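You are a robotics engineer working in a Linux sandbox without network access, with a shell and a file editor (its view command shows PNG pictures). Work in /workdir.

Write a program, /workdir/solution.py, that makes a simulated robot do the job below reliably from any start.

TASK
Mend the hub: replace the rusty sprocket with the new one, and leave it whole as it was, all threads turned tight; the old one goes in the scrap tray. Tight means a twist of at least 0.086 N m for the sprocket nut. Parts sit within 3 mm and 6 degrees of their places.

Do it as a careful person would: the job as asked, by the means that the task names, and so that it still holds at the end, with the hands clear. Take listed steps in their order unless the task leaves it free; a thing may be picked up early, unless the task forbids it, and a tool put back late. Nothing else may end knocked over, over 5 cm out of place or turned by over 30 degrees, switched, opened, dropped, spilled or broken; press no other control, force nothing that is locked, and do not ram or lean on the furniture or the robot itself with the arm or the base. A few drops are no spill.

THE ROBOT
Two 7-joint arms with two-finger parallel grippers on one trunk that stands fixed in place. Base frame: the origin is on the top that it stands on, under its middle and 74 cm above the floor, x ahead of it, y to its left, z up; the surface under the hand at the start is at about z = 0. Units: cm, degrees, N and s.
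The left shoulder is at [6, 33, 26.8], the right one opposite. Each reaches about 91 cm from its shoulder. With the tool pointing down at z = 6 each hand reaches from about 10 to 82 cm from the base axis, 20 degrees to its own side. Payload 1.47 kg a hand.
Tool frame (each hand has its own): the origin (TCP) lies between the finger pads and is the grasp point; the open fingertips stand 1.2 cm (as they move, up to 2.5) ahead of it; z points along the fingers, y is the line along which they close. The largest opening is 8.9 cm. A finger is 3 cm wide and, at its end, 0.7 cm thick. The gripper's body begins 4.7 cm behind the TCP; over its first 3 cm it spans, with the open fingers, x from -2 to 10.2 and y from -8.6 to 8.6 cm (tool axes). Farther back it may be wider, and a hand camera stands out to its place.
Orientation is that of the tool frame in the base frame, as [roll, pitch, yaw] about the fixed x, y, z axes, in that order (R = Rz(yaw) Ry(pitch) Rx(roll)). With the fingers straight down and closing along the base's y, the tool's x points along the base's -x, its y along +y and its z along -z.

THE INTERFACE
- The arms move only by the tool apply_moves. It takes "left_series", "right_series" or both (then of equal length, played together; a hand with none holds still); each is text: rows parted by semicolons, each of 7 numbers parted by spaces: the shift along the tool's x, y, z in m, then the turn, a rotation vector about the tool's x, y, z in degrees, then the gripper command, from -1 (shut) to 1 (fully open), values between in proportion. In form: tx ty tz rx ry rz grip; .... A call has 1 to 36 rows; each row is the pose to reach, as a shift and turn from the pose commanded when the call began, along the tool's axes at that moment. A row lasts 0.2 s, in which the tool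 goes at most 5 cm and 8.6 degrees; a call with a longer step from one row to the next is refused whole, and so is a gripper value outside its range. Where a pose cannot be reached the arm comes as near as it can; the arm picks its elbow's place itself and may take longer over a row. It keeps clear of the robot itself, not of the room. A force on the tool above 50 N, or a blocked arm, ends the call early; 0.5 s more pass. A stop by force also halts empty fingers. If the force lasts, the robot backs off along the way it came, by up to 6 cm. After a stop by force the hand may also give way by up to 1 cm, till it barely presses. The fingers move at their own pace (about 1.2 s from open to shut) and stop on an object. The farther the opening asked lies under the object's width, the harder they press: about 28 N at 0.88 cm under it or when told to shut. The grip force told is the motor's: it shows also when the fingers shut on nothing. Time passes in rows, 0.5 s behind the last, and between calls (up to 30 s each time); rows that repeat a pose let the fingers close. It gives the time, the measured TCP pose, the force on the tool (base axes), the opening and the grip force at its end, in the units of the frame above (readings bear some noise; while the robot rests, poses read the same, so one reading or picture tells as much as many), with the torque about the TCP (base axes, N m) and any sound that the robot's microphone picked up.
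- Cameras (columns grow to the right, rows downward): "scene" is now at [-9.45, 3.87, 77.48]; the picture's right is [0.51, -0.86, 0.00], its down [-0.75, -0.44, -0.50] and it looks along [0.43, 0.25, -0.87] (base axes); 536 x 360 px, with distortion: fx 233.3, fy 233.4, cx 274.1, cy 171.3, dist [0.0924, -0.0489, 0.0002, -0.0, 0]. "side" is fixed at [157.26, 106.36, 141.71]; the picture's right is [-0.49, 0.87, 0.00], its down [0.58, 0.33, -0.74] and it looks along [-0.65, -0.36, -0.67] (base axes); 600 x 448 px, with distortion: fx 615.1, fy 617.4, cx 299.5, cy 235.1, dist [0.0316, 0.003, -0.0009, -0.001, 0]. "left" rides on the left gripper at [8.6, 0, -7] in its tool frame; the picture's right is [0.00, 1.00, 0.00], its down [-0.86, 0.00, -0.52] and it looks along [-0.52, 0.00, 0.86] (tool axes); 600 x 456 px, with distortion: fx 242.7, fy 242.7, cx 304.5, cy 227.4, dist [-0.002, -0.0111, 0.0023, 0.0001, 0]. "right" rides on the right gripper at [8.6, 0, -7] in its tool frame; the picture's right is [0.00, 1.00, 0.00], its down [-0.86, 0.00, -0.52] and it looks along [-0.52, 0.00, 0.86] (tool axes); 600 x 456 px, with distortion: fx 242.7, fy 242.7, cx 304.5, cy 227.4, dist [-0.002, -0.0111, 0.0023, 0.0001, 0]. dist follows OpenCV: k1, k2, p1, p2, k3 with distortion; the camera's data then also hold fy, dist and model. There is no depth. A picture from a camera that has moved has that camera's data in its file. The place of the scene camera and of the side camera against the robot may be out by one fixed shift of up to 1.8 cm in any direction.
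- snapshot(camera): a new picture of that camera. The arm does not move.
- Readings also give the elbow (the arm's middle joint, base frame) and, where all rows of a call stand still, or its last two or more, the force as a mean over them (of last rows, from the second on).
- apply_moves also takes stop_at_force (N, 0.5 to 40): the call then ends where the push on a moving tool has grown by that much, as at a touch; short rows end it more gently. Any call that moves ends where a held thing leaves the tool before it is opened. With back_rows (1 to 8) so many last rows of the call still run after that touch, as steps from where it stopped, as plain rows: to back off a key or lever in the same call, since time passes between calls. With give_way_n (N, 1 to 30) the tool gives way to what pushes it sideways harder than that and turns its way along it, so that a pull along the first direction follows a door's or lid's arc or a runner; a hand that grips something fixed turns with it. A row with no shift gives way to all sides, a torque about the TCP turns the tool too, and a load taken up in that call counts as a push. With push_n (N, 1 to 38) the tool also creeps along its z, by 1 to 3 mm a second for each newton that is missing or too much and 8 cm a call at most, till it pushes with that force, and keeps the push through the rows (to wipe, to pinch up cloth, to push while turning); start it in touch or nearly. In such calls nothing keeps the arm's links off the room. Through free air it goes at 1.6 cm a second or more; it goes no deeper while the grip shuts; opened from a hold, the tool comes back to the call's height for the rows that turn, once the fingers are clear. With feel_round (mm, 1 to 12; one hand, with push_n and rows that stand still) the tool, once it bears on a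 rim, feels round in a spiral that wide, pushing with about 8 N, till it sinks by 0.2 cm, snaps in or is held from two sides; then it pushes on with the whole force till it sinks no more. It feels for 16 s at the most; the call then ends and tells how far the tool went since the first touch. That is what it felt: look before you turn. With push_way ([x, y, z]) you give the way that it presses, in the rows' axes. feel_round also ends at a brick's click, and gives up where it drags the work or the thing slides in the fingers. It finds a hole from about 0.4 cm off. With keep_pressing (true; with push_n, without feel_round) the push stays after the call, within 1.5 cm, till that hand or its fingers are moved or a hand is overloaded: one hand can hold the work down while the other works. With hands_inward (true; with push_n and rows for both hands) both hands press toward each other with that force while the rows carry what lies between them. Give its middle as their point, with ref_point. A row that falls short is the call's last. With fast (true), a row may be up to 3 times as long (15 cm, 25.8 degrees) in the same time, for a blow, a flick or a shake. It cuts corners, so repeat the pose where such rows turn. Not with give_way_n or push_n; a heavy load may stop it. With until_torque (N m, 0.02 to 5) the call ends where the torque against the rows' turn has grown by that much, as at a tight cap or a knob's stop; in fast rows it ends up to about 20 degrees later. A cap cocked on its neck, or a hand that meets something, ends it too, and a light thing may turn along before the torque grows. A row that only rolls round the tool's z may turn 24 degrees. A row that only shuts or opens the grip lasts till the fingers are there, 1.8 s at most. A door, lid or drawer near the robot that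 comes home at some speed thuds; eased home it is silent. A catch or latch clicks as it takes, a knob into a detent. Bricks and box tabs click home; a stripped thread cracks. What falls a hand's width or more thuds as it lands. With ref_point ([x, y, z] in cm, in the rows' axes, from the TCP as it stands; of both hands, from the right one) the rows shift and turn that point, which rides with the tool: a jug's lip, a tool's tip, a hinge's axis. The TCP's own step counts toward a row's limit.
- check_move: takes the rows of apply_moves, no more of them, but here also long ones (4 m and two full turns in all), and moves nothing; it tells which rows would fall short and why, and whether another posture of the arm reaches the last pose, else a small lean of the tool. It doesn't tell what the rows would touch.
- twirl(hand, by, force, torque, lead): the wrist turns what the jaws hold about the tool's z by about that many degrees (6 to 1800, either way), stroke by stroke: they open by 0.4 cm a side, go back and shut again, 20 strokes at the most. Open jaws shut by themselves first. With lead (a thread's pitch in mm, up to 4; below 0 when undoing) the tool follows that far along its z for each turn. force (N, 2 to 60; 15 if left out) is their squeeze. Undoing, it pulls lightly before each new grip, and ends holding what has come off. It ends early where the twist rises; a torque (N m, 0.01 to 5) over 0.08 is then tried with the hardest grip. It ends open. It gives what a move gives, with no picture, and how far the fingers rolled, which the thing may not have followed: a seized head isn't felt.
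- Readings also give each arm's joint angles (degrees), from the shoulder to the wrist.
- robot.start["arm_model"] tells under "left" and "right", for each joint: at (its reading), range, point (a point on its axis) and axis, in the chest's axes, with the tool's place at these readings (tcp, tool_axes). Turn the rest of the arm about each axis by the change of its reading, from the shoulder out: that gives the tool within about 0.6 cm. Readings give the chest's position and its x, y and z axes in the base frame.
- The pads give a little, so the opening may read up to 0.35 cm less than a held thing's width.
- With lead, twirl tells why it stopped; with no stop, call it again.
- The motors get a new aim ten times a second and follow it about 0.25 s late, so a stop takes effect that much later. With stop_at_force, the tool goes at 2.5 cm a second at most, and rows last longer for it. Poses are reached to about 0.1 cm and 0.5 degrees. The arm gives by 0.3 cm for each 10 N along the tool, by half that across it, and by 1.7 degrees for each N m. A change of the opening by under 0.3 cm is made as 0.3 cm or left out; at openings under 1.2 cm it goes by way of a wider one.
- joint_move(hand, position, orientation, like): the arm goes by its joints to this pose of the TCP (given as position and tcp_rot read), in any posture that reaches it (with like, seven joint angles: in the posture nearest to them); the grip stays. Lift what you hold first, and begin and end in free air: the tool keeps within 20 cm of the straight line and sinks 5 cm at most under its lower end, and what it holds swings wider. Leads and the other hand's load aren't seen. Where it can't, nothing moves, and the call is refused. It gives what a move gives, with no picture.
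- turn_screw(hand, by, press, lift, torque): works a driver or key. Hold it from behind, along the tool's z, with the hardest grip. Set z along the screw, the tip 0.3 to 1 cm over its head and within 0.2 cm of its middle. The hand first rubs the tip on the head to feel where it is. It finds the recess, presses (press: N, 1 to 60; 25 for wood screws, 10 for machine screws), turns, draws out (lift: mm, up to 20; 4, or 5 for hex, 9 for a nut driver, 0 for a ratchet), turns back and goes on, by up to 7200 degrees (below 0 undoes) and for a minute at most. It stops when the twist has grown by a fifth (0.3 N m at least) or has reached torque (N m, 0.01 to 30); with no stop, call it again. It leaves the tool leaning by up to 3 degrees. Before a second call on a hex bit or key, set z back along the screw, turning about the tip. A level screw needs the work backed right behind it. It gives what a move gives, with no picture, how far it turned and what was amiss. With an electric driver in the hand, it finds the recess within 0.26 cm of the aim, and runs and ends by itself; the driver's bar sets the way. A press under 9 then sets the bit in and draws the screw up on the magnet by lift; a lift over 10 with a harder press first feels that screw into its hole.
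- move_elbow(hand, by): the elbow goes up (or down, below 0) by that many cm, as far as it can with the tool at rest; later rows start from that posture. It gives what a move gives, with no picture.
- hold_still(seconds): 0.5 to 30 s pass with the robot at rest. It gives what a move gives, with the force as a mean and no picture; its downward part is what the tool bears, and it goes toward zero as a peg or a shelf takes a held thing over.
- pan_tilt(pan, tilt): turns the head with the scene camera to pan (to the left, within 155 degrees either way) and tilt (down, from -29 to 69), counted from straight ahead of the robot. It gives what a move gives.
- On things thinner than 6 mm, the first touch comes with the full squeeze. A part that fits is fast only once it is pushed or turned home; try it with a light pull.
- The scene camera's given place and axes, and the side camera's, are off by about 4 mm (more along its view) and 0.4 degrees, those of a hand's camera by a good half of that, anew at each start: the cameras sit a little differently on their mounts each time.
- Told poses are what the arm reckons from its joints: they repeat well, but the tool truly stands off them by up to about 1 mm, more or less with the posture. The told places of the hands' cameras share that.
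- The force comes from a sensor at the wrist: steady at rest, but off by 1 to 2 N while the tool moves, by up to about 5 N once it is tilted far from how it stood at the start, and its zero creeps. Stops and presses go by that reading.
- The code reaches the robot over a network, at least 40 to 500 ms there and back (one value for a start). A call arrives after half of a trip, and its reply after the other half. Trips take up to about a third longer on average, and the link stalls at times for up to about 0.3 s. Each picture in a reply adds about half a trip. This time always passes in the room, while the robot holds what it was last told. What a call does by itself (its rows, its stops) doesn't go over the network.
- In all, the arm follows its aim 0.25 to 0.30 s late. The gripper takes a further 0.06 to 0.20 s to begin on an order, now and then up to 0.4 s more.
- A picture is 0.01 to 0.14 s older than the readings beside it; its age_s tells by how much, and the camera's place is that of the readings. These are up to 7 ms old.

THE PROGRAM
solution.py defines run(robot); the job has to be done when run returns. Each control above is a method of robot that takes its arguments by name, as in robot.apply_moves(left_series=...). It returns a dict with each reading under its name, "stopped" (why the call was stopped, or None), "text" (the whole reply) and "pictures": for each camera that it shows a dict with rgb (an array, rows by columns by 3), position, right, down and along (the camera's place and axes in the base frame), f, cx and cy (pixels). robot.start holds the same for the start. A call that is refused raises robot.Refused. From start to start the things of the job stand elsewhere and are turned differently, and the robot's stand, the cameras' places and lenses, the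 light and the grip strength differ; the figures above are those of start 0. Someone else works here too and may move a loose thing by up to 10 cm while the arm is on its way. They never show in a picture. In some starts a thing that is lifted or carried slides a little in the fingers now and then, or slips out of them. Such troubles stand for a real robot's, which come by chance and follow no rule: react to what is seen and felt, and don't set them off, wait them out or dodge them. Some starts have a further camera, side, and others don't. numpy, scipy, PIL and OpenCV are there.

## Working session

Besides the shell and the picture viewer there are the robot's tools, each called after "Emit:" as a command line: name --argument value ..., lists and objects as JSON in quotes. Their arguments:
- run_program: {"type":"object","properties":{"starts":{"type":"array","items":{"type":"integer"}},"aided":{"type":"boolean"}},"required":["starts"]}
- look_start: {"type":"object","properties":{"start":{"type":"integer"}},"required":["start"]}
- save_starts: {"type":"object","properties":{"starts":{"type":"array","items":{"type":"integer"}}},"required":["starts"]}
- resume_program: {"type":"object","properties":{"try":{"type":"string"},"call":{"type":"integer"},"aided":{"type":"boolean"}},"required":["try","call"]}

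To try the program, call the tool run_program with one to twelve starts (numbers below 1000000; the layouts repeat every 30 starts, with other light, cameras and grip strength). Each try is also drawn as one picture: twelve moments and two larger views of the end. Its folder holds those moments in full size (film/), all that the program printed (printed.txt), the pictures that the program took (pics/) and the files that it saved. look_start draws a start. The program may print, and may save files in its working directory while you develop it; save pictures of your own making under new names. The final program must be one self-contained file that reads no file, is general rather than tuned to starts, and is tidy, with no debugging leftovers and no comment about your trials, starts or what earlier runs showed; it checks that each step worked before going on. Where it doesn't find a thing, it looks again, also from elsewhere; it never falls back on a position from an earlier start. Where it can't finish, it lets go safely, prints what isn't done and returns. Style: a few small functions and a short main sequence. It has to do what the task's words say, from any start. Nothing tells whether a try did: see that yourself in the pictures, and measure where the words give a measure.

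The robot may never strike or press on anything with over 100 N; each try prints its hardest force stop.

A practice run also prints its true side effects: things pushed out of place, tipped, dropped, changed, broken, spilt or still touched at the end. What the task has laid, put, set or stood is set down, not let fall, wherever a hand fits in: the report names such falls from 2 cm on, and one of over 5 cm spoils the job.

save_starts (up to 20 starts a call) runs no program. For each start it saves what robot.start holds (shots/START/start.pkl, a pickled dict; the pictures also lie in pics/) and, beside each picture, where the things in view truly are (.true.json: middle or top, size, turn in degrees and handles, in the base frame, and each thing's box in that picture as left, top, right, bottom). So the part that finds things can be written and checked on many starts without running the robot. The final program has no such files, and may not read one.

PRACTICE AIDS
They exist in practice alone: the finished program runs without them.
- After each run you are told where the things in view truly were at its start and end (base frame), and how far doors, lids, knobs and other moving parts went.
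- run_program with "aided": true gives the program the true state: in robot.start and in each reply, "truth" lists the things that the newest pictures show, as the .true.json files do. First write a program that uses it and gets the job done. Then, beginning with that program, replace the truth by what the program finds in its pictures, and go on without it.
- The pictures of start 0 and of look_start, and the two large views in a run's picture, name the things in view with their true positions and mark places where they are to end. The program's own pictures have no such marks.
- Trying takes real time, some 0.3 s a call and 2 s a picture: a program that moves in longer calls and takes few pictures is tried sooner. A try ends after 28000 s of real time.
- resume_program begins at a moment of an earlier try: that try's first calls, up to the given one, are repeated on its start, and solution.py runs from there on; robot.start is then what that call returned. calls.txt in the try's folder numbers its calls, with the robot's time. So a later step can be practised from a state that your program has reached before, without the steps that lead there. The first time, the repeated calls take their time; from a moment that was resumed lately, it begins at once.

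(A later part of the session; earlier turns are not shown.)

```bash
cd /workdir && ls && wc -l see.py act.py dbg.py build.py && cat build.py && cat see.py
```

```text
act.py
act_v1.py
act_v2.py
an1.py
base.py
build.py
dbg.py
ed.py
ex1.py
ex10.py
ex11.py
ex12.py
ex13.py
ex14.py
ex15.py
ex2.py
ex3.py
ex4.py
ex5.py
ex6.py
ex7.py
ex8.py
ex9.py
k1.py
lay.py
ld.py
map1.py
mont.py
p1.py
pics
runs
see.py
see_v1.py
see_v2.py
shots
sm.sh
sm2.sh
solution.py
start0
t1.py
t10.py
t11.py
t2.py
t3.py
t4.py
t5.py
t6.py
t7.py
t8.py
t9.py
v1.py
v2.py
v3.py
v4.py
v5.py
vis.py
  285 see.py
  739 act.py
   55 dbg.py
    5 build.py
 1084 total
import sys,re
src='import contextlib\nimport itertools\n\n'+open('see.py').read()+open('act.py').read()
if len(sys.argv)>1: src=''.join(l for l in src.splitlines(True) if not l.rstrip().endswith('#D'))
else: src+=open('dbg.py').read()
open('solution.py','w').write(src); compile(src,'solution.py','exec'); print(len(src.splitlines()),'lines')
import cv2
import numpy as np
from scipy.optimize import least_squares
from scipy.spatial.transform import Rotation

UP = np.array([0.0, 0.0, 1.0])
PLATE, BORE, WINDOW_IN, WINDOW_OUT, SPOKE, STUD_CIRCLE, HOLE = 0.7, 2.93, 3.66, 5.99, 1.28, 4.5, 0.45
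HUB_TOP, REST_TOP, TRAY_FLOOR, TRAY_RIM, TRAY_HALF = 9.5, 2.3, 0.4, 3.5, 10.5
STUD_TOP, THREAD_START, PITCH, NUT_HEIGHT, FLATS = 10.7, 10.3, 0.125, 1.0, 1.27


def turn(vector):
    return Rotation.from_rotvec(vector, degrees=True).as_matrix()


def spin(yaw):
    return turn(yaw * UP)


def heading(angle):
    a = np.radians(angle)
    return np.stack([np.cos(a), np.sin(a), 0 * a], -1)


def bearing(vector):
    return np.degrees(np.arctan2(vector[1], vector[0]))


def tilt_of(axes):
    return np.degrees(np.arccos(min(1.0, abs(axes[2, 2]))))


def wrap(angle, period=360):
    return (angle + period / 2) % period - period / 2


def at(place, z):
    return np.array([place[0], place[1], z], float)


def apart(a, b):
    return np.hypot(a[0] - b[0], a[1] - b[1])


def lean_of(axes):
    """The turn about the level axes that tips the vertical to the z of these axes."""
    return np.cross(UP, axes[:, 2])[:2] / np.sinc(tilt_of(axes) / 180) * 180 / np.pi


def best_of(results):
    return max(results, key=lambda result: result[0])


def tip_length(gap):
    """How far the fingertips stand ahead of the TCP."""
    return np.sqrt(5.5 ** 2 - (gap / 2 - 0.9) ** 2) - 3.0


def ramp(value, low, high):
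    return np.clip((value - low) / (high - low), 0, 1)


def sample(image, uv):
    uv = np.clip(uv, -9, 2000).astype(np.float32)
    return cv2.remap(image, uv[..., 0], uv[..., 1], cv2.INTER_LINEAR)


def lattice(half, scale):
    steps = np.arange(-round(half * scale), round(half * scale) + 1) / scale
    return np.stack([*np.meshgrid(steps, steps), np.zeros((len(steps),) * 2)], -1)


class View:
    """A picture, its camera, and the pixels that the hand does not cover."""

    def __init__(self, picture, mount_error=np.zeros(6)):
        self.picture = picture
        self.rgb = cv2.GaussianBlur(picture['rgb'].astype(np.float32), (0, 0), 0.5)
        red, green, blue = np.moveaxis(self.rgb, -1, 0)
        self.light, self.warm = red + green + blue + 20, red - blue
        tint = (green - red) / self.light
        teal = tint > 0.4 * np.percentile(tint, 92)
        self.bench = ramp(tint / np.median(tint[teal]), 0.35, 0.65)
        self.dark = ramp(self.light / np.median(self.light[teal]), 1.1, 0.9) * ramp(self.warm / self.light, 0.17, 0.12)
        self.shade = np.log(self.rgb.min(-1) + 10)
        self.clear = np.ones_like(red)
        self.mount(mount_error)

    def mount(self, error):
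        axes = np.array([self.picture[key] for key in ('right', 'down', 'along')]).T
        self.place = self.picture['position'] + axes @ error[:3]
        self.axes = axes @ turn(error[3:])

    def project(self, points):
        lens = self.picture
        k1, k2, p1, p2, k3 = lens['dist']
        local = (points - self.place) @ self.axes
        x, y = np.moveaxis(local[..., :2] / np.maximum(local[..., 2:], 1e-3), -1, 0)
        r2 = np.minimum(x * x + y * y, 2.5)
        gain = 1 + r2 * (k1 + r2 * (k2 + r2 * k3))
        return np.stack([lens['cx'] + lens['f'] * (x * gain + 2 * p1 * x * y + p2 * (r2 + 2 * x * x)),
                         lens['cy'] + lens['fy'] * (y * gain + 2 * p2 * x * y + p1 * (r2 + 2 * y * y))], -1)

    def cover(self, points):
        cv2.fillConvexPoly(self.clear, cv2.convexHull(self.project(points).astype(np.int32)), 0)

    def cover_gripper(self, place, axes, gap):
        tip = tip_length(gap)
        finger = [(gap / 2 - 0.1, tip - 0.3), (gap / 2 + 0.9, tip - 0.3)]
        knuckle = [(gap / 2 - 0.1, tip - 4.3), (gap / 2 + 1.8, tip - 4.3)]
        root = [(1 + gap / 4, -4.7), (5.5 + 0.35 * gap, -4.7)]
        for side in (-1, 1):
            for part in (finger + knuckle, knuckle + root):
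                self.cover(place + np.array([(x, side * y, z) for y, z in part for x in (-1.6, 1.6)]) @ axes.T)
        self.cover(place + np.array([(x, y, -4.5) for x in (-1.5, 6) for y in (-9, 9)]) @ axes.T)

    def metal(self, rusty):
        """How well each pixel's colour fits the rusty sprocket, or else the gold one."""
        redness = (self.rgb[..., 0] - self.rgb[..., 1]) / np.maximum(self.warm, 1)
        hue = ramp(abs(redness - 0.68), 0.3, 0.2) if rusty else ramp(redness, 0.45, 0.35)
        return hue * ramp(self.warm / self.light, 0.05, 0.2)

    def contrast(self, image, points, patterns, support, least_seen=0.6):
        """At each point, the image's mean on the best fitting pattern less its mean beside it, and that pattern."""
        def total(values, kernel):
            return cv2.filter2D(values, -1, kernel.astype(np.float32), borderType=cv2.BORDER_CONSTANT)

        def mean(kernel):
            count = total(seen, kernel)
            return np.where(count > least_seen * kernel.sum(), total(values, kernel) / (count + 1e-3), np.nan)

        uv = self.project(points)
        seen = (sample(self.clear, uv) > 0.99).astype(np.float32)
        values = sample(image, uv) * seen
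        scores = np.nan_to_num([mean(pattern * support) - mean((1 - pattern) * support) for pattern in patterns])
        return scores.max(0), scores.argmax(0)


def peak(points, yaws, score, which):
    best = np.unravel_index(np.argmax(score), score.shape)
    return score[best], points[best], yaws[which[best]]


def sprocket_pattern(points):
    r = np.linalg.norm(points, axis=-1)
    from_spoke = abs(abs(points[..., 0]) - abs(points[..., 1])) / np.sqrt(2)
    window = np.minimum(np.minimum(r - WINDOW_IN, WINDOW_OUT - r), from_spoke - SPOKE)
    return ramp(np.minimum(np.minimum(r - BORE, 7.2 - r), -window), -0.15, 0.15)


def spot_sprocket(view, rusty, near, half, lean=(0, 0)):
    """The likeliest sprocket of this kind whose top lies in the plane through `near`: score, place and axes."""
    plane = turn([*lean, 0])
    points, local, yaws = near + lattice(half + 8, 3) @ plane.T, lattice(8, 3), np.arange(0, 90, 6)
    patterns = [sprocket_pattern(local @ spin(yaw)) for yaw in yaws]
    disc = np.linalg.norm(local, axis=-1) < 8
    score, place, yaw = peak(points, yaws, *view.contrast(view.metal(rusty), points, patterns, disc, 0.4))
    return score, place, plane @ spin(yaw)


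def spot_tray(view, near, half, least_seen=0.7):
    """The likeliest dark square of the tray's size with bench around it: score, place and yaw."""
    points, local, yaws = at(near, 2.5) + lattice(half + 14, 2), lattice(17, 2), np.arange(0, 90, 5)
    squares = [ramp(abs(local @ spin(yaw)).max(-1), TRAY_HALF + 0.5, TRAY_HALF) for yaw in yaws]
    image = (view.dark * (1 - view.bench) - view.bench) / 2
    return peak(points, yaws, *view.contrast(image, points, squares, np.linalg.norm(local, axis=-1) < 16, least_seen))


def rim_scores(view, points, scale):
    """How much each point of a level lattice looks like the dark hole in a nut's light top."""
    plan = sample(view.shade, view.project(points))

    def beside(offset):
        return np.roll(plan, np.round(-offset[1::-1] * scale).astype(int), (0, 1))

    score = np.mean([np.tanh(2.5 * (beside(0.5 * way) - beside(0.3 * way))) for way in heading(np.arange(0, 360, 15))], 0)
    return cv2.GaussianBlur(score, (0, 0), scale / 25) * np.pad(np.ones(np.subtract(score.shape, scale)), scale // 2)


def spot_nut_face(view, near, half):
    """An upright nut's top, as high as `near`: score, place and the bearing of a flat."""
    points, angles = near + lattice(half + 0.5, 40), np.arange(0, 360, 5)
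    score = rim_scores(view, points, 40)
    best = np.unravel_index(np.argmax(score), score.shape)
    outline = sample(view.shade, view.project(points[best] + 0.64 * heading(angles))[None])[0]
    return score[best], points[best], bearing(outline @ heading(6 * angles)) / 6 + 30


def summits(score, least):
    """The indices of the local maxima over this score, the highest first."""
    rows, columns = np.nonzero((score == cv2.dilate(score, np.ones((13, 13)))) & (score > least))
    return sorted(zip(rows, columns), key=lambda index: -score[index])


def grey_change(view, before):
    """Where a view shows a small grey thing that an earlier one from the same pose does not."""
    marks = view.place + (lattice(10, 0.2).reshape(-1, 3) + 40 * UP) @ view.axes.T
    warp = cv2.findHomography(before.project(marks), view.project(marks))[0]
    old = cv2.warpPerspective(before.rgb, warp, view.light.shape[::-1], borderMode=cv2.BORDER_REPLICATE)
    change = np.maximum(view.rgb - cv2.dilate(old, None), cv2.erode(old, None) - view.rgb).max(-1)
    change = ramp(change / view.light, 0.02, 0.08) * (view.warm < 0.1 * view.light) * (1 - view.bench) * view.clear
    return cv2.GaussianBlur(change, (0, 0), 3) - 1.5 * cv2.GaussianBlur(change, (0, 0), 12)


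def spot_changes(views, earlier, hub):
    """Nut-sized things on or around the hub that have come since the earlier views, the plainest first."""
    offsets = lattice(30, 5)
    ground = np.where(np.linalg.norm(offsets, axis=-1, keepdims=True) < 7.5, HUB_TOP - 1, 0) * UP
    layers = np.array([at(hub, z) + offsets + ground for z in np.arange(0.5, 3.1, 0.5)])
    seen = [[sample(change, view.project(layer)) for layer in layers]
            for view, change in zip(views, map(grey_change, views, earlier))]
    scores = np.sort(seen, 0)[-3:-1].mean(0)
    return [layers[scores.argmax(0)[index]][index] for index in summits(scores.max(0), 0.15)]


def spot_specks(view, near, half):
    """Grey, nut-sized things that lie on the bare bench, the nearest first."""
    def share(image, area):
        return cv2.filter2D(sample(np.float32(image), view.project(points)), -1, np.float32(area) / area.sum(), borderType=cv2.BORDER_CONSTANT)

    points, r = at(near, 0.5) + lattice(half + 2, 5), np.linalg.norm(lattice(2.2, 5), axis=-1)
    disc, ring = r < 0.9, abs(r - 1.8) < 0.4
    alone = (share(view.bench * view.clear, ring) > 0.82) & (share(view.warm > 0.1 * view.light, r < 1.3) < 0.08)
    score = share(view.bench, ring) - share(view.bench, disc)
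    specks = [points[index] for index in summits(score * alone * share(view.clear, disc), 0.2)]
    return sorted(specks, key=lambda speck: apart(speck, near))


def sprocket_edges(holes):
    """Points on the top edges of the bore, the windows and the stud holes, and their normals out of the metal."""
    parts = [(BORE * heading(np.arange(0, 360, 6)), -heading(np.arange(0, 360, 6)))]
    for middle in range(0, 360, 90):
        inner, outer = heading(middle + np.linspace(-16, 16, 9)), heading(middle + np.linspace(-24, 24, 17))
        parts += [(WINDOW_IN * inner, inner), (WINDOW_OUT * outer, -outer)]
        if holes:
            around = heading(np.arange(0, 360, 24))
            parts.append((STUD_CIRCLE * heading(middle + 45) + HOLE * around, -around))
        for side in (-45, 45):
            normal = np.tile(heading(middle - side), (8, 1))
            parts.append((np.outer(np.linspace(3.9, 5.1, 8), heading(middle + side)) + SPOKE * normal, normal))
    return [np.vstack(column) for column in zip(*parts)]


def find_edges(view, rusty, points, normals, up, reach):
    """Where the warm colour falls off near each edge point: pixel, direction across the edge, and whether found."""
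    uv = view.project(points)
    across = (view.project(points + 0.01 * np.cross(up, normals)) - uv)[:, ::-1] * [1, -1]
    across /= -np.linalg.norm(across, axis=1, keepdims=True)
    steps = np.arange(-reach, reach + 0.1, 0.25)
    line, lag = uv[:, None] + steps[:, None] * across[:, None], 0.7 * across[:, None]
    drop = (sample(view.rgb, line - lag) - sample(view.rgb, line + lag)) @ [1, 0, -1 if rusty else -0.6]
    best = np.argmax(drop * np.exp(-0.5 * (steps / reach) ** 2), 1)[:, None]
    height = np.take_along_axis(drop, best, 1)
    weight = np.maximum(drop - 0.7 * height, 0) * (abs(steps - steps[best]) < 1.6)
    found = (height[:, 0] > 5) & (sample(view.clear, uv[None])[0] > 0.99)
    return uv + (weight @ steps / (weight.sum(1) + 1e-9))[:, None] * across, across, found


def fit_sprocket(views, rusty, place, axes, calibrate=False):
    """Fits the sprocket's top face to the views: share of its edges matched, place, axes and the camera's mount error."""
    points, normals = sprocket_edges(holes=not calibrate)
    spread = np.array([1, 1, 0.02 if calibrate else 1, *[0.1 if calibrate else 8] * 2, 8, 0.5] + calibrate * ([0.4] * 3 + [0.5] * 3))

    def pose(x):
        for view in views * calibrate:
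            view.mount(x[7:])
        return place + x[:3], turn(x[3:6]) @ axes

    def misses(x):
        centre, frame = pose(x)
        return np.hstack([((view.project(centre + points @ frame.T) - uv) * across).sum(1)[found] - x[6]
                          for view, (uv, across, found) in zip(views, edges)])

    def cost(x, scale):
        miss = misses(x) / scale
        return np.hstack([scale * np.sign(miss) * np.sqrt(np.log1p(miss ** 2)), x / spread])

    x = np.zeros(len(spread))
    for reach in (8, 8, 6, 4, 3, 2.5, 2.5):
        centre, frame = pose(x)
        edges = [find_edges(view, rusty, centre + points @ frame.T, normals @ frame.T, frame[:, 2], reach) for view in views]
        x = least_squares(cost, x, x_scale=np.minimum(spread, 1), args=(reach / 6,), ftol=1e-4, max_nfev=15).x
    centre, frame = pose(x)
    in_sight = sum(sample(view.clear, view.project(centre + points @ frame.T)[None]).sum() for view in views)
    return np.sum(abs(misses(x)) < 0.8) / max(in_sight, len(views) * len(points) / 2), centre, frame, x[7:]
```

```bash
cd /workdir && sed -n 1,400p act.py
```

```text
FLIP = np.diag([-1.0, 1.0, -1.0])
OPEN, ROUND_SPROCKET, WIDE, ROUND_NUT, SHUT = 8.88, 8.3, 3.4, 2.3, 0.0
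TRAVEL, LOOKOUT, SURVEY = 16.0, 18.5, 35.0
OVER_SPROCKET, OVER_NUT = 1.1, 2.8
STROKE, TIGHT, TIPPING, HUB_REACH = 240, 0.086, (-15, 48), 14.0
WRIST, FOLDED = 26.0, 21.6  # from the TCP back to the wrist, and the least reach from the shoulder to there
STIFFNESS = 70.0  # N for each cm that the tool is pushed aside
FINGERS = np.array([(x, y, 0) for x in (-1.5, -0.5, 0.5, 1.5) for y in (-1.5, 1.5, -2.2, 2.2)])
BODY = np.array([(10.5, 3, 0), (10.5, -3, 0), (5, 7, 0), (5, -7, 0), (-2.5, 7, 0), (-2.5, -7, 0), (-3, 0, 0)])
LEANING = np.vstack([BODY, (-10, 6, 0), (-10, -6, 0), (-18, 0, 0)])


class Setback(Exception):
    """A step that went wrong."""


class Slip(Setback):
    """The held thing has left the fingers."""


def insist(step, *arguments, tries=6):
    """Does a step that begins by taking stock, again if it goes wrong."""
    for _ in range(tries - 1):
        try:
            return step(*arguments)
        except Setback as setback:
            print(f'Once more, as {setback}.')
            dbg_setback(step, setback)  #D
    return step(*arguments)


def tool_axes(pose):
    return turn([pose[4], pose[5], 0]) @ spin(pose[3]) @ FLIP


def pitched(place, yaw, pitch):
    """The pose that is pitched about the closing line, camera up, with the fingertips at the place."""
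    pose = np.array([*place, yaw, *pitch * heading(yaw + 90)[:2], WIDE])
    pose[:3] -= tool_axes(pose) @ [-0.6, 0, 2.1]
    return pose


class Hand:
    """One arm. Its poses are [x, y, z, yaw, lean about x, lean about y, opening], with the yaw unwrapped."""

    def __init__(self, robot, side):
        self.robot, self.side, self.reading = robot, side, robot.start
        self.shoulder = np.array([6.0, 33.0 if side == 'left' else -33.0, 0.0])
        self.mount_error = np.zeros(6)
        self.aim = np.array([*self.place, self.easy_yaw(self.place, bearing(-self.axes[:, 0])), 0, 0, OPEN])
        self.whereabouts = None

    def read(self, name):
        return np.array(self.reading[f'{self.side}_{name}'], float)

    @property
    def place(self):
        return self.read('position')

    @property
    def axes(self):
        return Rotation.from_euler('xyz', self.read('tcp_rot'), degrees=True).as_matrix()

    @property
    def yaw(self):
        return bearing(-(turn([*-self.aim[4:6], 0]) @ self.axes)[:, 0])

    @property
    def gap(self):
        return float(self.read('finger_gap'))

    @property
    def holding(self):
        return self.aim[6] == SHUT and self.gap > 0.6

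    def easy_yaw(self, place, yaw=None, period=360):
        """The yaw at mid-travel of the wrist, or the nearest to it that equals `yaw` up to whole periods."""
        middle = bearing(place - self.shoulder) - 180
        return middle if yaw is None else middle + wrap(yaw - middle, period)

    def series(self, poses):
        origin, axes = self.aim[:3], tool_axes(self.aim)
        rows = [[*(pose[:3] - origin) @ axes / 100,
                 *Rotation.from_matrix(axes.T @ tool_axes(pose)).as_rotvec(degrees=True),
                 2 * pose[6] / OPEN - 1] for pose in poses]
        return {f'{self.side}_series': '; '.join(' '.join(f'{value:.5f}' for value in row) for row in rows)}

    def reaches(self, *poses):
        return 'short' not in self.robot.check_move(**self.series(poses))['text']

    def play(self, poses, **stops):
        """Runs through the poses in one call; tells whether one of the stops asked for has ended it."""
        held, start, end = self.holding, self.aim, poses[-1].copy()
        try:
            self.reading = self.robot.apply_moves(**self.series(poses), **stops)
        except self.robot.Refused as refusal:
            raise Setback('a move is refused') from refusal
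        stopped = self.reading['stopped']
        if stopped:
            way = np.vstack([np.linspace(*pair, 30) for pair in zip([start] + poses, poses)])
            end[:6] = way[np.argmin(np.linalg.norm(way[:, :3] - self.place, axis=1) + abs(wrap(way[:, 3] - self.yaw)) / 10), :6]
        dbg_play(self, end, stops)  #D
        self.aim = end
        if np.linalg.norm(self.place - end[:3]) > 0.6:
            end[:3] = self.place
        if abs(wrap(self.yaw - end[3])) > 3:
            end[3] += wrap(self.yaw - end[3])
        if held:
            self.whereabouts = self.place
        if all(pose[6] == SHUT for pose in [start] + poses) and (not self.holding or 'left the tool' in str(stopped)):
            self.grip(WIDE)
            raise Slip('the held part has slipped out')
        if stopped and not stops:
            raise Setback('the arm has met something')
        return bool(stopped)

    def path(self, start, place=None, yaw=None, lean=None, step=3.0, roll=8.0):
        end = start.copy()
        for part, value in ((slice(0, 3), place), (3, yaw), (slice(4, 6), lean)):
            end[part] = end[part] if value is None else value
        change = end - start
        count = max(np.linalg.norm(change[:3]) / step, np.linalg.norm(change[3:6]) / roll, 1)
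        return list(np.linspace(start, end, int(np.ceil(count - 1e-6)) + 1)[1:])

    def move(self, place=None, yaw=None, lean=None, step=3.0, roll=8.0, **stops):
        """Goes in a straight line; tells whether one of the stops asked for has ended it."""
        poses = self.path(self.aim, place, yaw, lean, step, roll)
        poses.append(poses[-1])
        return any(self.play(poses[first:first + 20], **stops) for first in range(0, len(poses), 20))

    def travel(self, place, yaw=None, lean=(0, 0), height=TRAVEL):
        """Goes up, across above the hub's height in stages, and down."""
        yaw = self.easy_yaw(place) if yaw is None else yaw
        if apart(place, self.aim) > 3 or abs(yaw - self.aim[3]) > 35:
            height = max(height, place[2])
            if self.aim[2] < height - 0.7:
                self.move(at(self.aim, height))
            self.straighten()
            for stage in self.path(self.aim, at(place, height), yaw, lean, step=11, roll=85):
                self.move(stage[:3], stage[3], stage[4:6])
                self.straighten()
        if np.linalg.norm(self.aim[:6] - [*place, yaw, *lean]) > 0.7:
            self.creep(self.path(self.aim, place, yaw, lean))

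    def creep(self, poses):
        """Runs through the poses slowly, and backs off if it touches anything."""
        if self.play(poses + poses[-1:], stop_at_force=12):
            self.move(self.aim[:3] + 2 * UP)
            raise Setback('the hand has touched something')

    def straighten(self):
        """Brings the elbow back over the line from the shoulder to the hand if it has swung out."""
        joints, mirror = self.read('joint angles'), np.sign(self.shoulder[1])
        if abs(joints[2]) < 12:
            return
        middle = self.easy_yaw(self.aim[:3])
        like = [-mirror * wrap(middle + 180), joints[1], 0, joints[3], 0, joints[5], mirror * (self.aim[3] - middle)]
        orientation = Rotation.from_matrix(tool_axes(self.aim)).as_euler('xyz', degrees=True)
        with contextlib.suppress(self.robot.Refused):
            self.reading = self.robot.joint_move(hand=self.side, position=self.aim[:3].tolist(), orientation=orientation.tolist(), like=like)
        log('straighten', joints.round(), self.read('joint angles').round(), self.place - self.aim[:3], self.reading['stopped'], level=3)  #D

    def feel(self, z, force=3.0, step=0.1):
        """Goes straight up or down to z; tells whether something held it back."""
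        return self.move(at(self.aim, z), step=step, stop_at_force=force)

    def ease(self, rise):
        """Moves the held sprocket up or down in small steps, yielding sideways; tells how far it got."""
        start = self.place[2]
        for _ in range(round(abs(rise) / 0.15)):
            force = self.read('contact_force')
            log('ease', self.place[2] - start, force, level=3)  #D
            if force[2] < -12 if rise > 0 else force[2] > -1.5:
                break
            aside = at(force, 0) / STIFFNESS * (np.hypot(*force[:2]) > 0.8)
            self.move(self.aim[:3] + 0.15 * np.sign(rise) * UP + np.clip(aside, -0.08, 0.08))
        return abs(self.place[2] - start)

    def grip(self, opening):
        self.play([np.append(self.aim[:6], opening)])

    def expect_gap(self, least, most, opening):
        """Opens again unless the shut fingers stand as far apart as the part is wide."""
        if not least < self.gap < most:
            log('gap', self.gap)  #D
            self.grip(opening)
            raise Setback('the part is not properly between the fingers')

    def regrip(self, place, yaw, opening=ROUND_NUT):
        """Lets go of the nut, rolls to this yaw and takes it again."""
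        poses = [np.append(self.aim[:6], opening)]
        poses += self.path(poses[-1], yaw=yaw, roll=23.5)
        poses += self.path(poses[-1], place)
        self.play(poses + [np.append(poses[-1][:6], SHUT)])

    def centred(self, place):
        """The place, shifted the way that a nut on its stud pushes the shut fingers."""
        closing = self.axes[:, 1]
        return place + closing * np.clip(0.6 * closing @ self.read('contact_force') / STIFFNESS, -0.05, 0.05)

    def arrive(self, place, yaw=None, lean=None):
        """Makes a small move by way of a point above, so that the joints do not stick."""
        poses = self.path(self.aim, place + 1.5 * UP, yaw, lean)
        self.creep(poses + self.path(poses[-1], place, step=0.5))

    def settle(self, goal):
        """Brings the TCP right to the goal."""
        for gain in (1, 0.6, 0.5, 0.5):
            self.arrive(self.aim[:3] + gain * (goal - self.place))
            log('settle', goal - self.place, level=3)  #D
            if apart(goal, self.place) < 0.035 and abs(goal[2] - self.place[2]) < 0.12:
                break
        self.aim[:3] = self.place

    def look(self):
        view = View(self.robot.snapshot(camera=self.side)['pictures'][self.side], self.mount_error)
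        view.cover_gripper(self.place, self.axes, self.gap)
        dbg_look(self)  #D
        return view

    def twist(self):
        """The torque about the vertical, as a mean over a few readings at rest."""
        return np.mean([self.robot.hold_still(seconds=0.5)[f'{self.side}_moment'][2] for _ in range(4)])

    def park(self):
        outward = heading(bearing(self.aim[:3] - self.shoulder))
        self.move(at(self.aim, 45))
        self.move(at(self.shoulder + 24 * outward, 58))

    def withdraw(self):
        """Sets down whatever is still held, lets go and rises clear."""
        with contextlib.suppress(Setback):
            if self.holding:
                self.feel(1.5, force=5, step=0.3)
                self.grip(self.gap + 1)
        with contextlib.suppress(Setback):
            self.move(at(self.aim, SURVEY))


def head_views(robot):
    """Scene pictures with the head turned one way after another."""
    for pan in (0, 45, -45):
        robot.pan_tilt(pan=pan, tilt=58)
        yield View(robot.snapshot(camera='scene')['pictures']['scene'])


class Job:
    """The working hand and what is known about the bench."""

    def __init__(self, robot):
        self.robot, self.hand = robot, None

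    def find_hub(self):
        """Finds the rusty sprocket, takes the hand on its side for the work and raises the other out of the way."""
        views = (View(self.robot.start['pictures'][camera]) for camera in ('scene', 'left', 'right'))
        for view in itertools.chain(views, head_views(self.robot)):
            score, self.hub, _ = spot_sprocket(view, True, np.array([35.0, 0.0, HUB_TOP]), 50)
            if score > 0.35:
                self.hand, idle = (Hand(self.robot, side) for side in ('left', 'right')[::1 if self.hub[1] > 0 else -1])
                return idle.park()
        raise Setback('the hub is not in sight')

    def look_round(self):
        """Four views from high above the hub."""
        hand, views = self.hand, []
        for roll in (135, 45, -45, -135):
            hand.travel(at(self.hub, SURVEY), hand.easy_yaw(self.hub) + roll)
            views.append(hand.look())
        return views

    def survey(self):
        """Finds the hub exactly, the tray, the new sprocket and room for the nuts."""
        hand, views = self.hand, self.look_round()
        score, self.hub, axes = best_of(spot_sprocket(view, True, self.hub, 6) for view in views)
        if score < 0.35:
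            raise Setback('the rusty sprocket is not seen on the hub')
        self.calibrate(axes)
        for view in views:
            view.mount(hand.mount_error)
        tray = best_of(spot_tray(view, self.hub, 45) for view in views)
        new = best_of(spot_sprocket(view, False, at(self.hub, REST_TOP), 45) for view in views)
        log('tray', tray, T('scrap'), 'new', new[:2], T('new sprocket'))  #D
        if tray[0] < 0.6 or new[0] < 0.4:
            raise Setback('the scrap tray or the new sprocket is not in sight')
        self.tray, self.new = tray[1], new[1]
        self.map_bench(views)

    def calibrate(self, axes):
        """Finds the hub's exact place together with the camera's place on the hand, from views all round."""
        hand, views = self.hand, []
        for roll, aside, z in ((-135, 0, 23), (-135, 3, 15.5), (-45, -3, 15.5), (45, 3, 15.5), (135, -3, 15.5), (0, 0, 14.5)):
            yaw = hand.easy_yaw(self.hub) + roll
            hand.move(at(self.hub, z) + aside * heading(yaw + 90), yaw)
            views.append(hand.look())
        share, hub, axes, error = fit_sprocket(views, True, self.hub, axes, calibrate=True)
        log('hub', share, hub, bearing(axes[:, 0]), error, T('rusty'))  #D
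        if share < 0.4:
            raise Setback('the hub cannot be measured')
        self.hub, self.hub_yaw, hand.mount_error = hub, bearing(axes[:, 0]), error
        self.studs = [hub + STUD_CIRCLE * heading(self.hub_yaw + angle) for angle in (45, 225, 135, 315)]

    def map_bench(self, views):
        """Notes how far each place lies from anything tall, and picks four spots on the bare bench for the nuts."""
        def distance(place):
            return apart(points.T, place).T

        def clearance(mask):
            mask = cv2.medianBlur(np.uint8(mask), 3)
            return cv2.distanceTransform(mask, cv2.DIST_L2, 5) - cv2.distanceTransform(1 - mask, cv2.DIST_L2, 5)

        points = at(self.hub, 0) + lattice(55, 1)
        bare = np.max([sample(view.bench * view.clear, view.project(points)) for view in views], 0) > 0.5
        low = ((distance(self.tray) < 16) | (distance(self.new) < 12) | (distance(self.hub) < 15)) & (distance(self.hub) > 8)
        self.room, self.corner = clearance(bare | low), points[0, 0]
        score = (np.minimum(np.minimum(clearance(bare) + 5, self.room), 14) - distance(self.hub) / 5
                 - np.maximum(abs(distance(self.hand.shoulder) - 42) - 13, 0) / 2)
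        self.spots = []
        for _ in range(4):
            self.spots.append(points.reshape(-1, 3)[score.argmax()])
            log('spot', self.spots[-1], clearance(bare).flat[score.argmax()], self.room.flat[score.argmax()], apart(self.spots[-1], self.hub), apart(self.spots[-1], self.hand.shoulder), level=1)  #D
            score[distance(self.spots[-1]) < 5] = -np.inf
        dbg_save('map', (bare, low, self.spots, self.hub))  #D

    def roomy_yaws(self, place, yaw=0, period=30, outline=BODY):
        """The yaws that equal this one up to whole periods; first those that leave the hand the most room."""
        def cost(yaw):
            if place[2] > HUB_TOP - 2:
                fingers = place + FINGERS @ spin(yaw).T
                room = 2 * min(apart(fingers.T, pin).min() for pin in [self.hub, *self.studs] if apart(pin, place) > 0.5)
            else:
                room = sample(self.room, (place + outline @ (spin(yaw) @ FLIP).T - self.corner)[None, :, :2]).min()
            return abs(yaw - middle) / 100 - min(room, 3)

        middle = self.hand.easy_yaw(place)
        yaws = self.hand.easy_yaw(place, yaw, period) + period * np.arange(-5, 6)
        return sorted(yaws[abs(yaws - middle) < 140], key=cost)

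    def reach_nut(self, stud, yaw):
        """Lowers the open fingers round a nut that sits on the sprocket; gives the place of the TCP."""
        hand = self.hand
        hand.travel(at(stud, TRAVEL), yaw)
        hand.grip(ROUND_NUT)
        hand.settle(at(stud, HUB_TOP + OVER_NUT + 1.2))
        if hand.feel(HUB_TOP + OVER_NUT, force=5, step=0.3):
            raise Setback('the fingers do not go round a nut')
        return hand.aim[:3].copy()

    def take_flats(self, place, near_yaw):
        """Grips the nut across two flats, within 30 degrees of this yaw; gives the place that centres the fingers."""
        hand, gaps = self.hand, {}
        for yaw in near_yaw + wrap(hand.aim[3] + np.array([0, 30, 15, -15]) - near_yaw, 60):
            hand.regrip(place, yaw)
            gaps[yaw] = hand.gap
            if hand.gap < FLATS:
                break
        else:
            hand.regrip(place, min(gaps, key=gaps.get))
        if len(gaps) > 1: log('flats', list(gaps.values()), level=1)  #D
        hand.expect_gap(0.9, 1.8, ROUND_NUT)
        return hand.centred(place)

    def on_thread(self):
        """Pulls lightly at the held nut."""
        return self.hand.feel(self.hand.aim[2] + 0.7, force=4, step=0.07)

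    def undo_nut(self, stud):
        hand = self.hand
        first = hand.easy_yaw(stud) - STROKE / 2
        place = self.reach_nut(stud, first + wrap(self.hub_yaw + 30 - first, 60))
        for stroke in range(16):
            place = self.take_flats(place, first)
            place = at(place, min(place[2] + PITCH * STROKE / 360, THREAD_START + OVER_NUT))
            hand.move(place, hand.aim[3] + STROKE, roll=23.5)
            place = hand.centred(place)
            log('undo', stroke, hand.gap, hand.read('contact_force'), place - stud, level=2)  #D
            if stroke >= 7 and not self.on_thread():
                log('off after', stroke + 1, hand.gap, hand.read('contact_force'), hand.read('joint angles').round(), level=1)  #D
                return
        raise Setback('a nut does not come off')

    def sightings(self):
        """Gives one place after another where a loose nut may be, looking first round where it was last."""
        hand, near = self.hand, self.hand.whereabouts
        for roll in (0, 120, -120):
            hand.travel(at(near, TRAVEL), hand.easy_yaw(near) + roll)
            yield from spot_specks(hand.look(), near, 12)
        views = self.look_round()
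        yield from spot_changes(views, self.backdrop, self.hub)
        for view in views:
            yield from spot_specks(view, self.hub, 45)

    def nut_in_hand(self):
        """The held nut's top in the tool frame, if it is seen to be upright."""
        hand = self.hand
        score, face, _ = spot_nut_face(hand.look(), hand.place + hand.axes[:, 2] * (OVER_NUT - NUT_HEIGHT), 0.8)
        log('face', score, (face - hand.place) @ hand.axes, level=2)  #D
        return (face - hand.place) @ hand.axes if score > 0.65 else np.full(3, np.inf)
```

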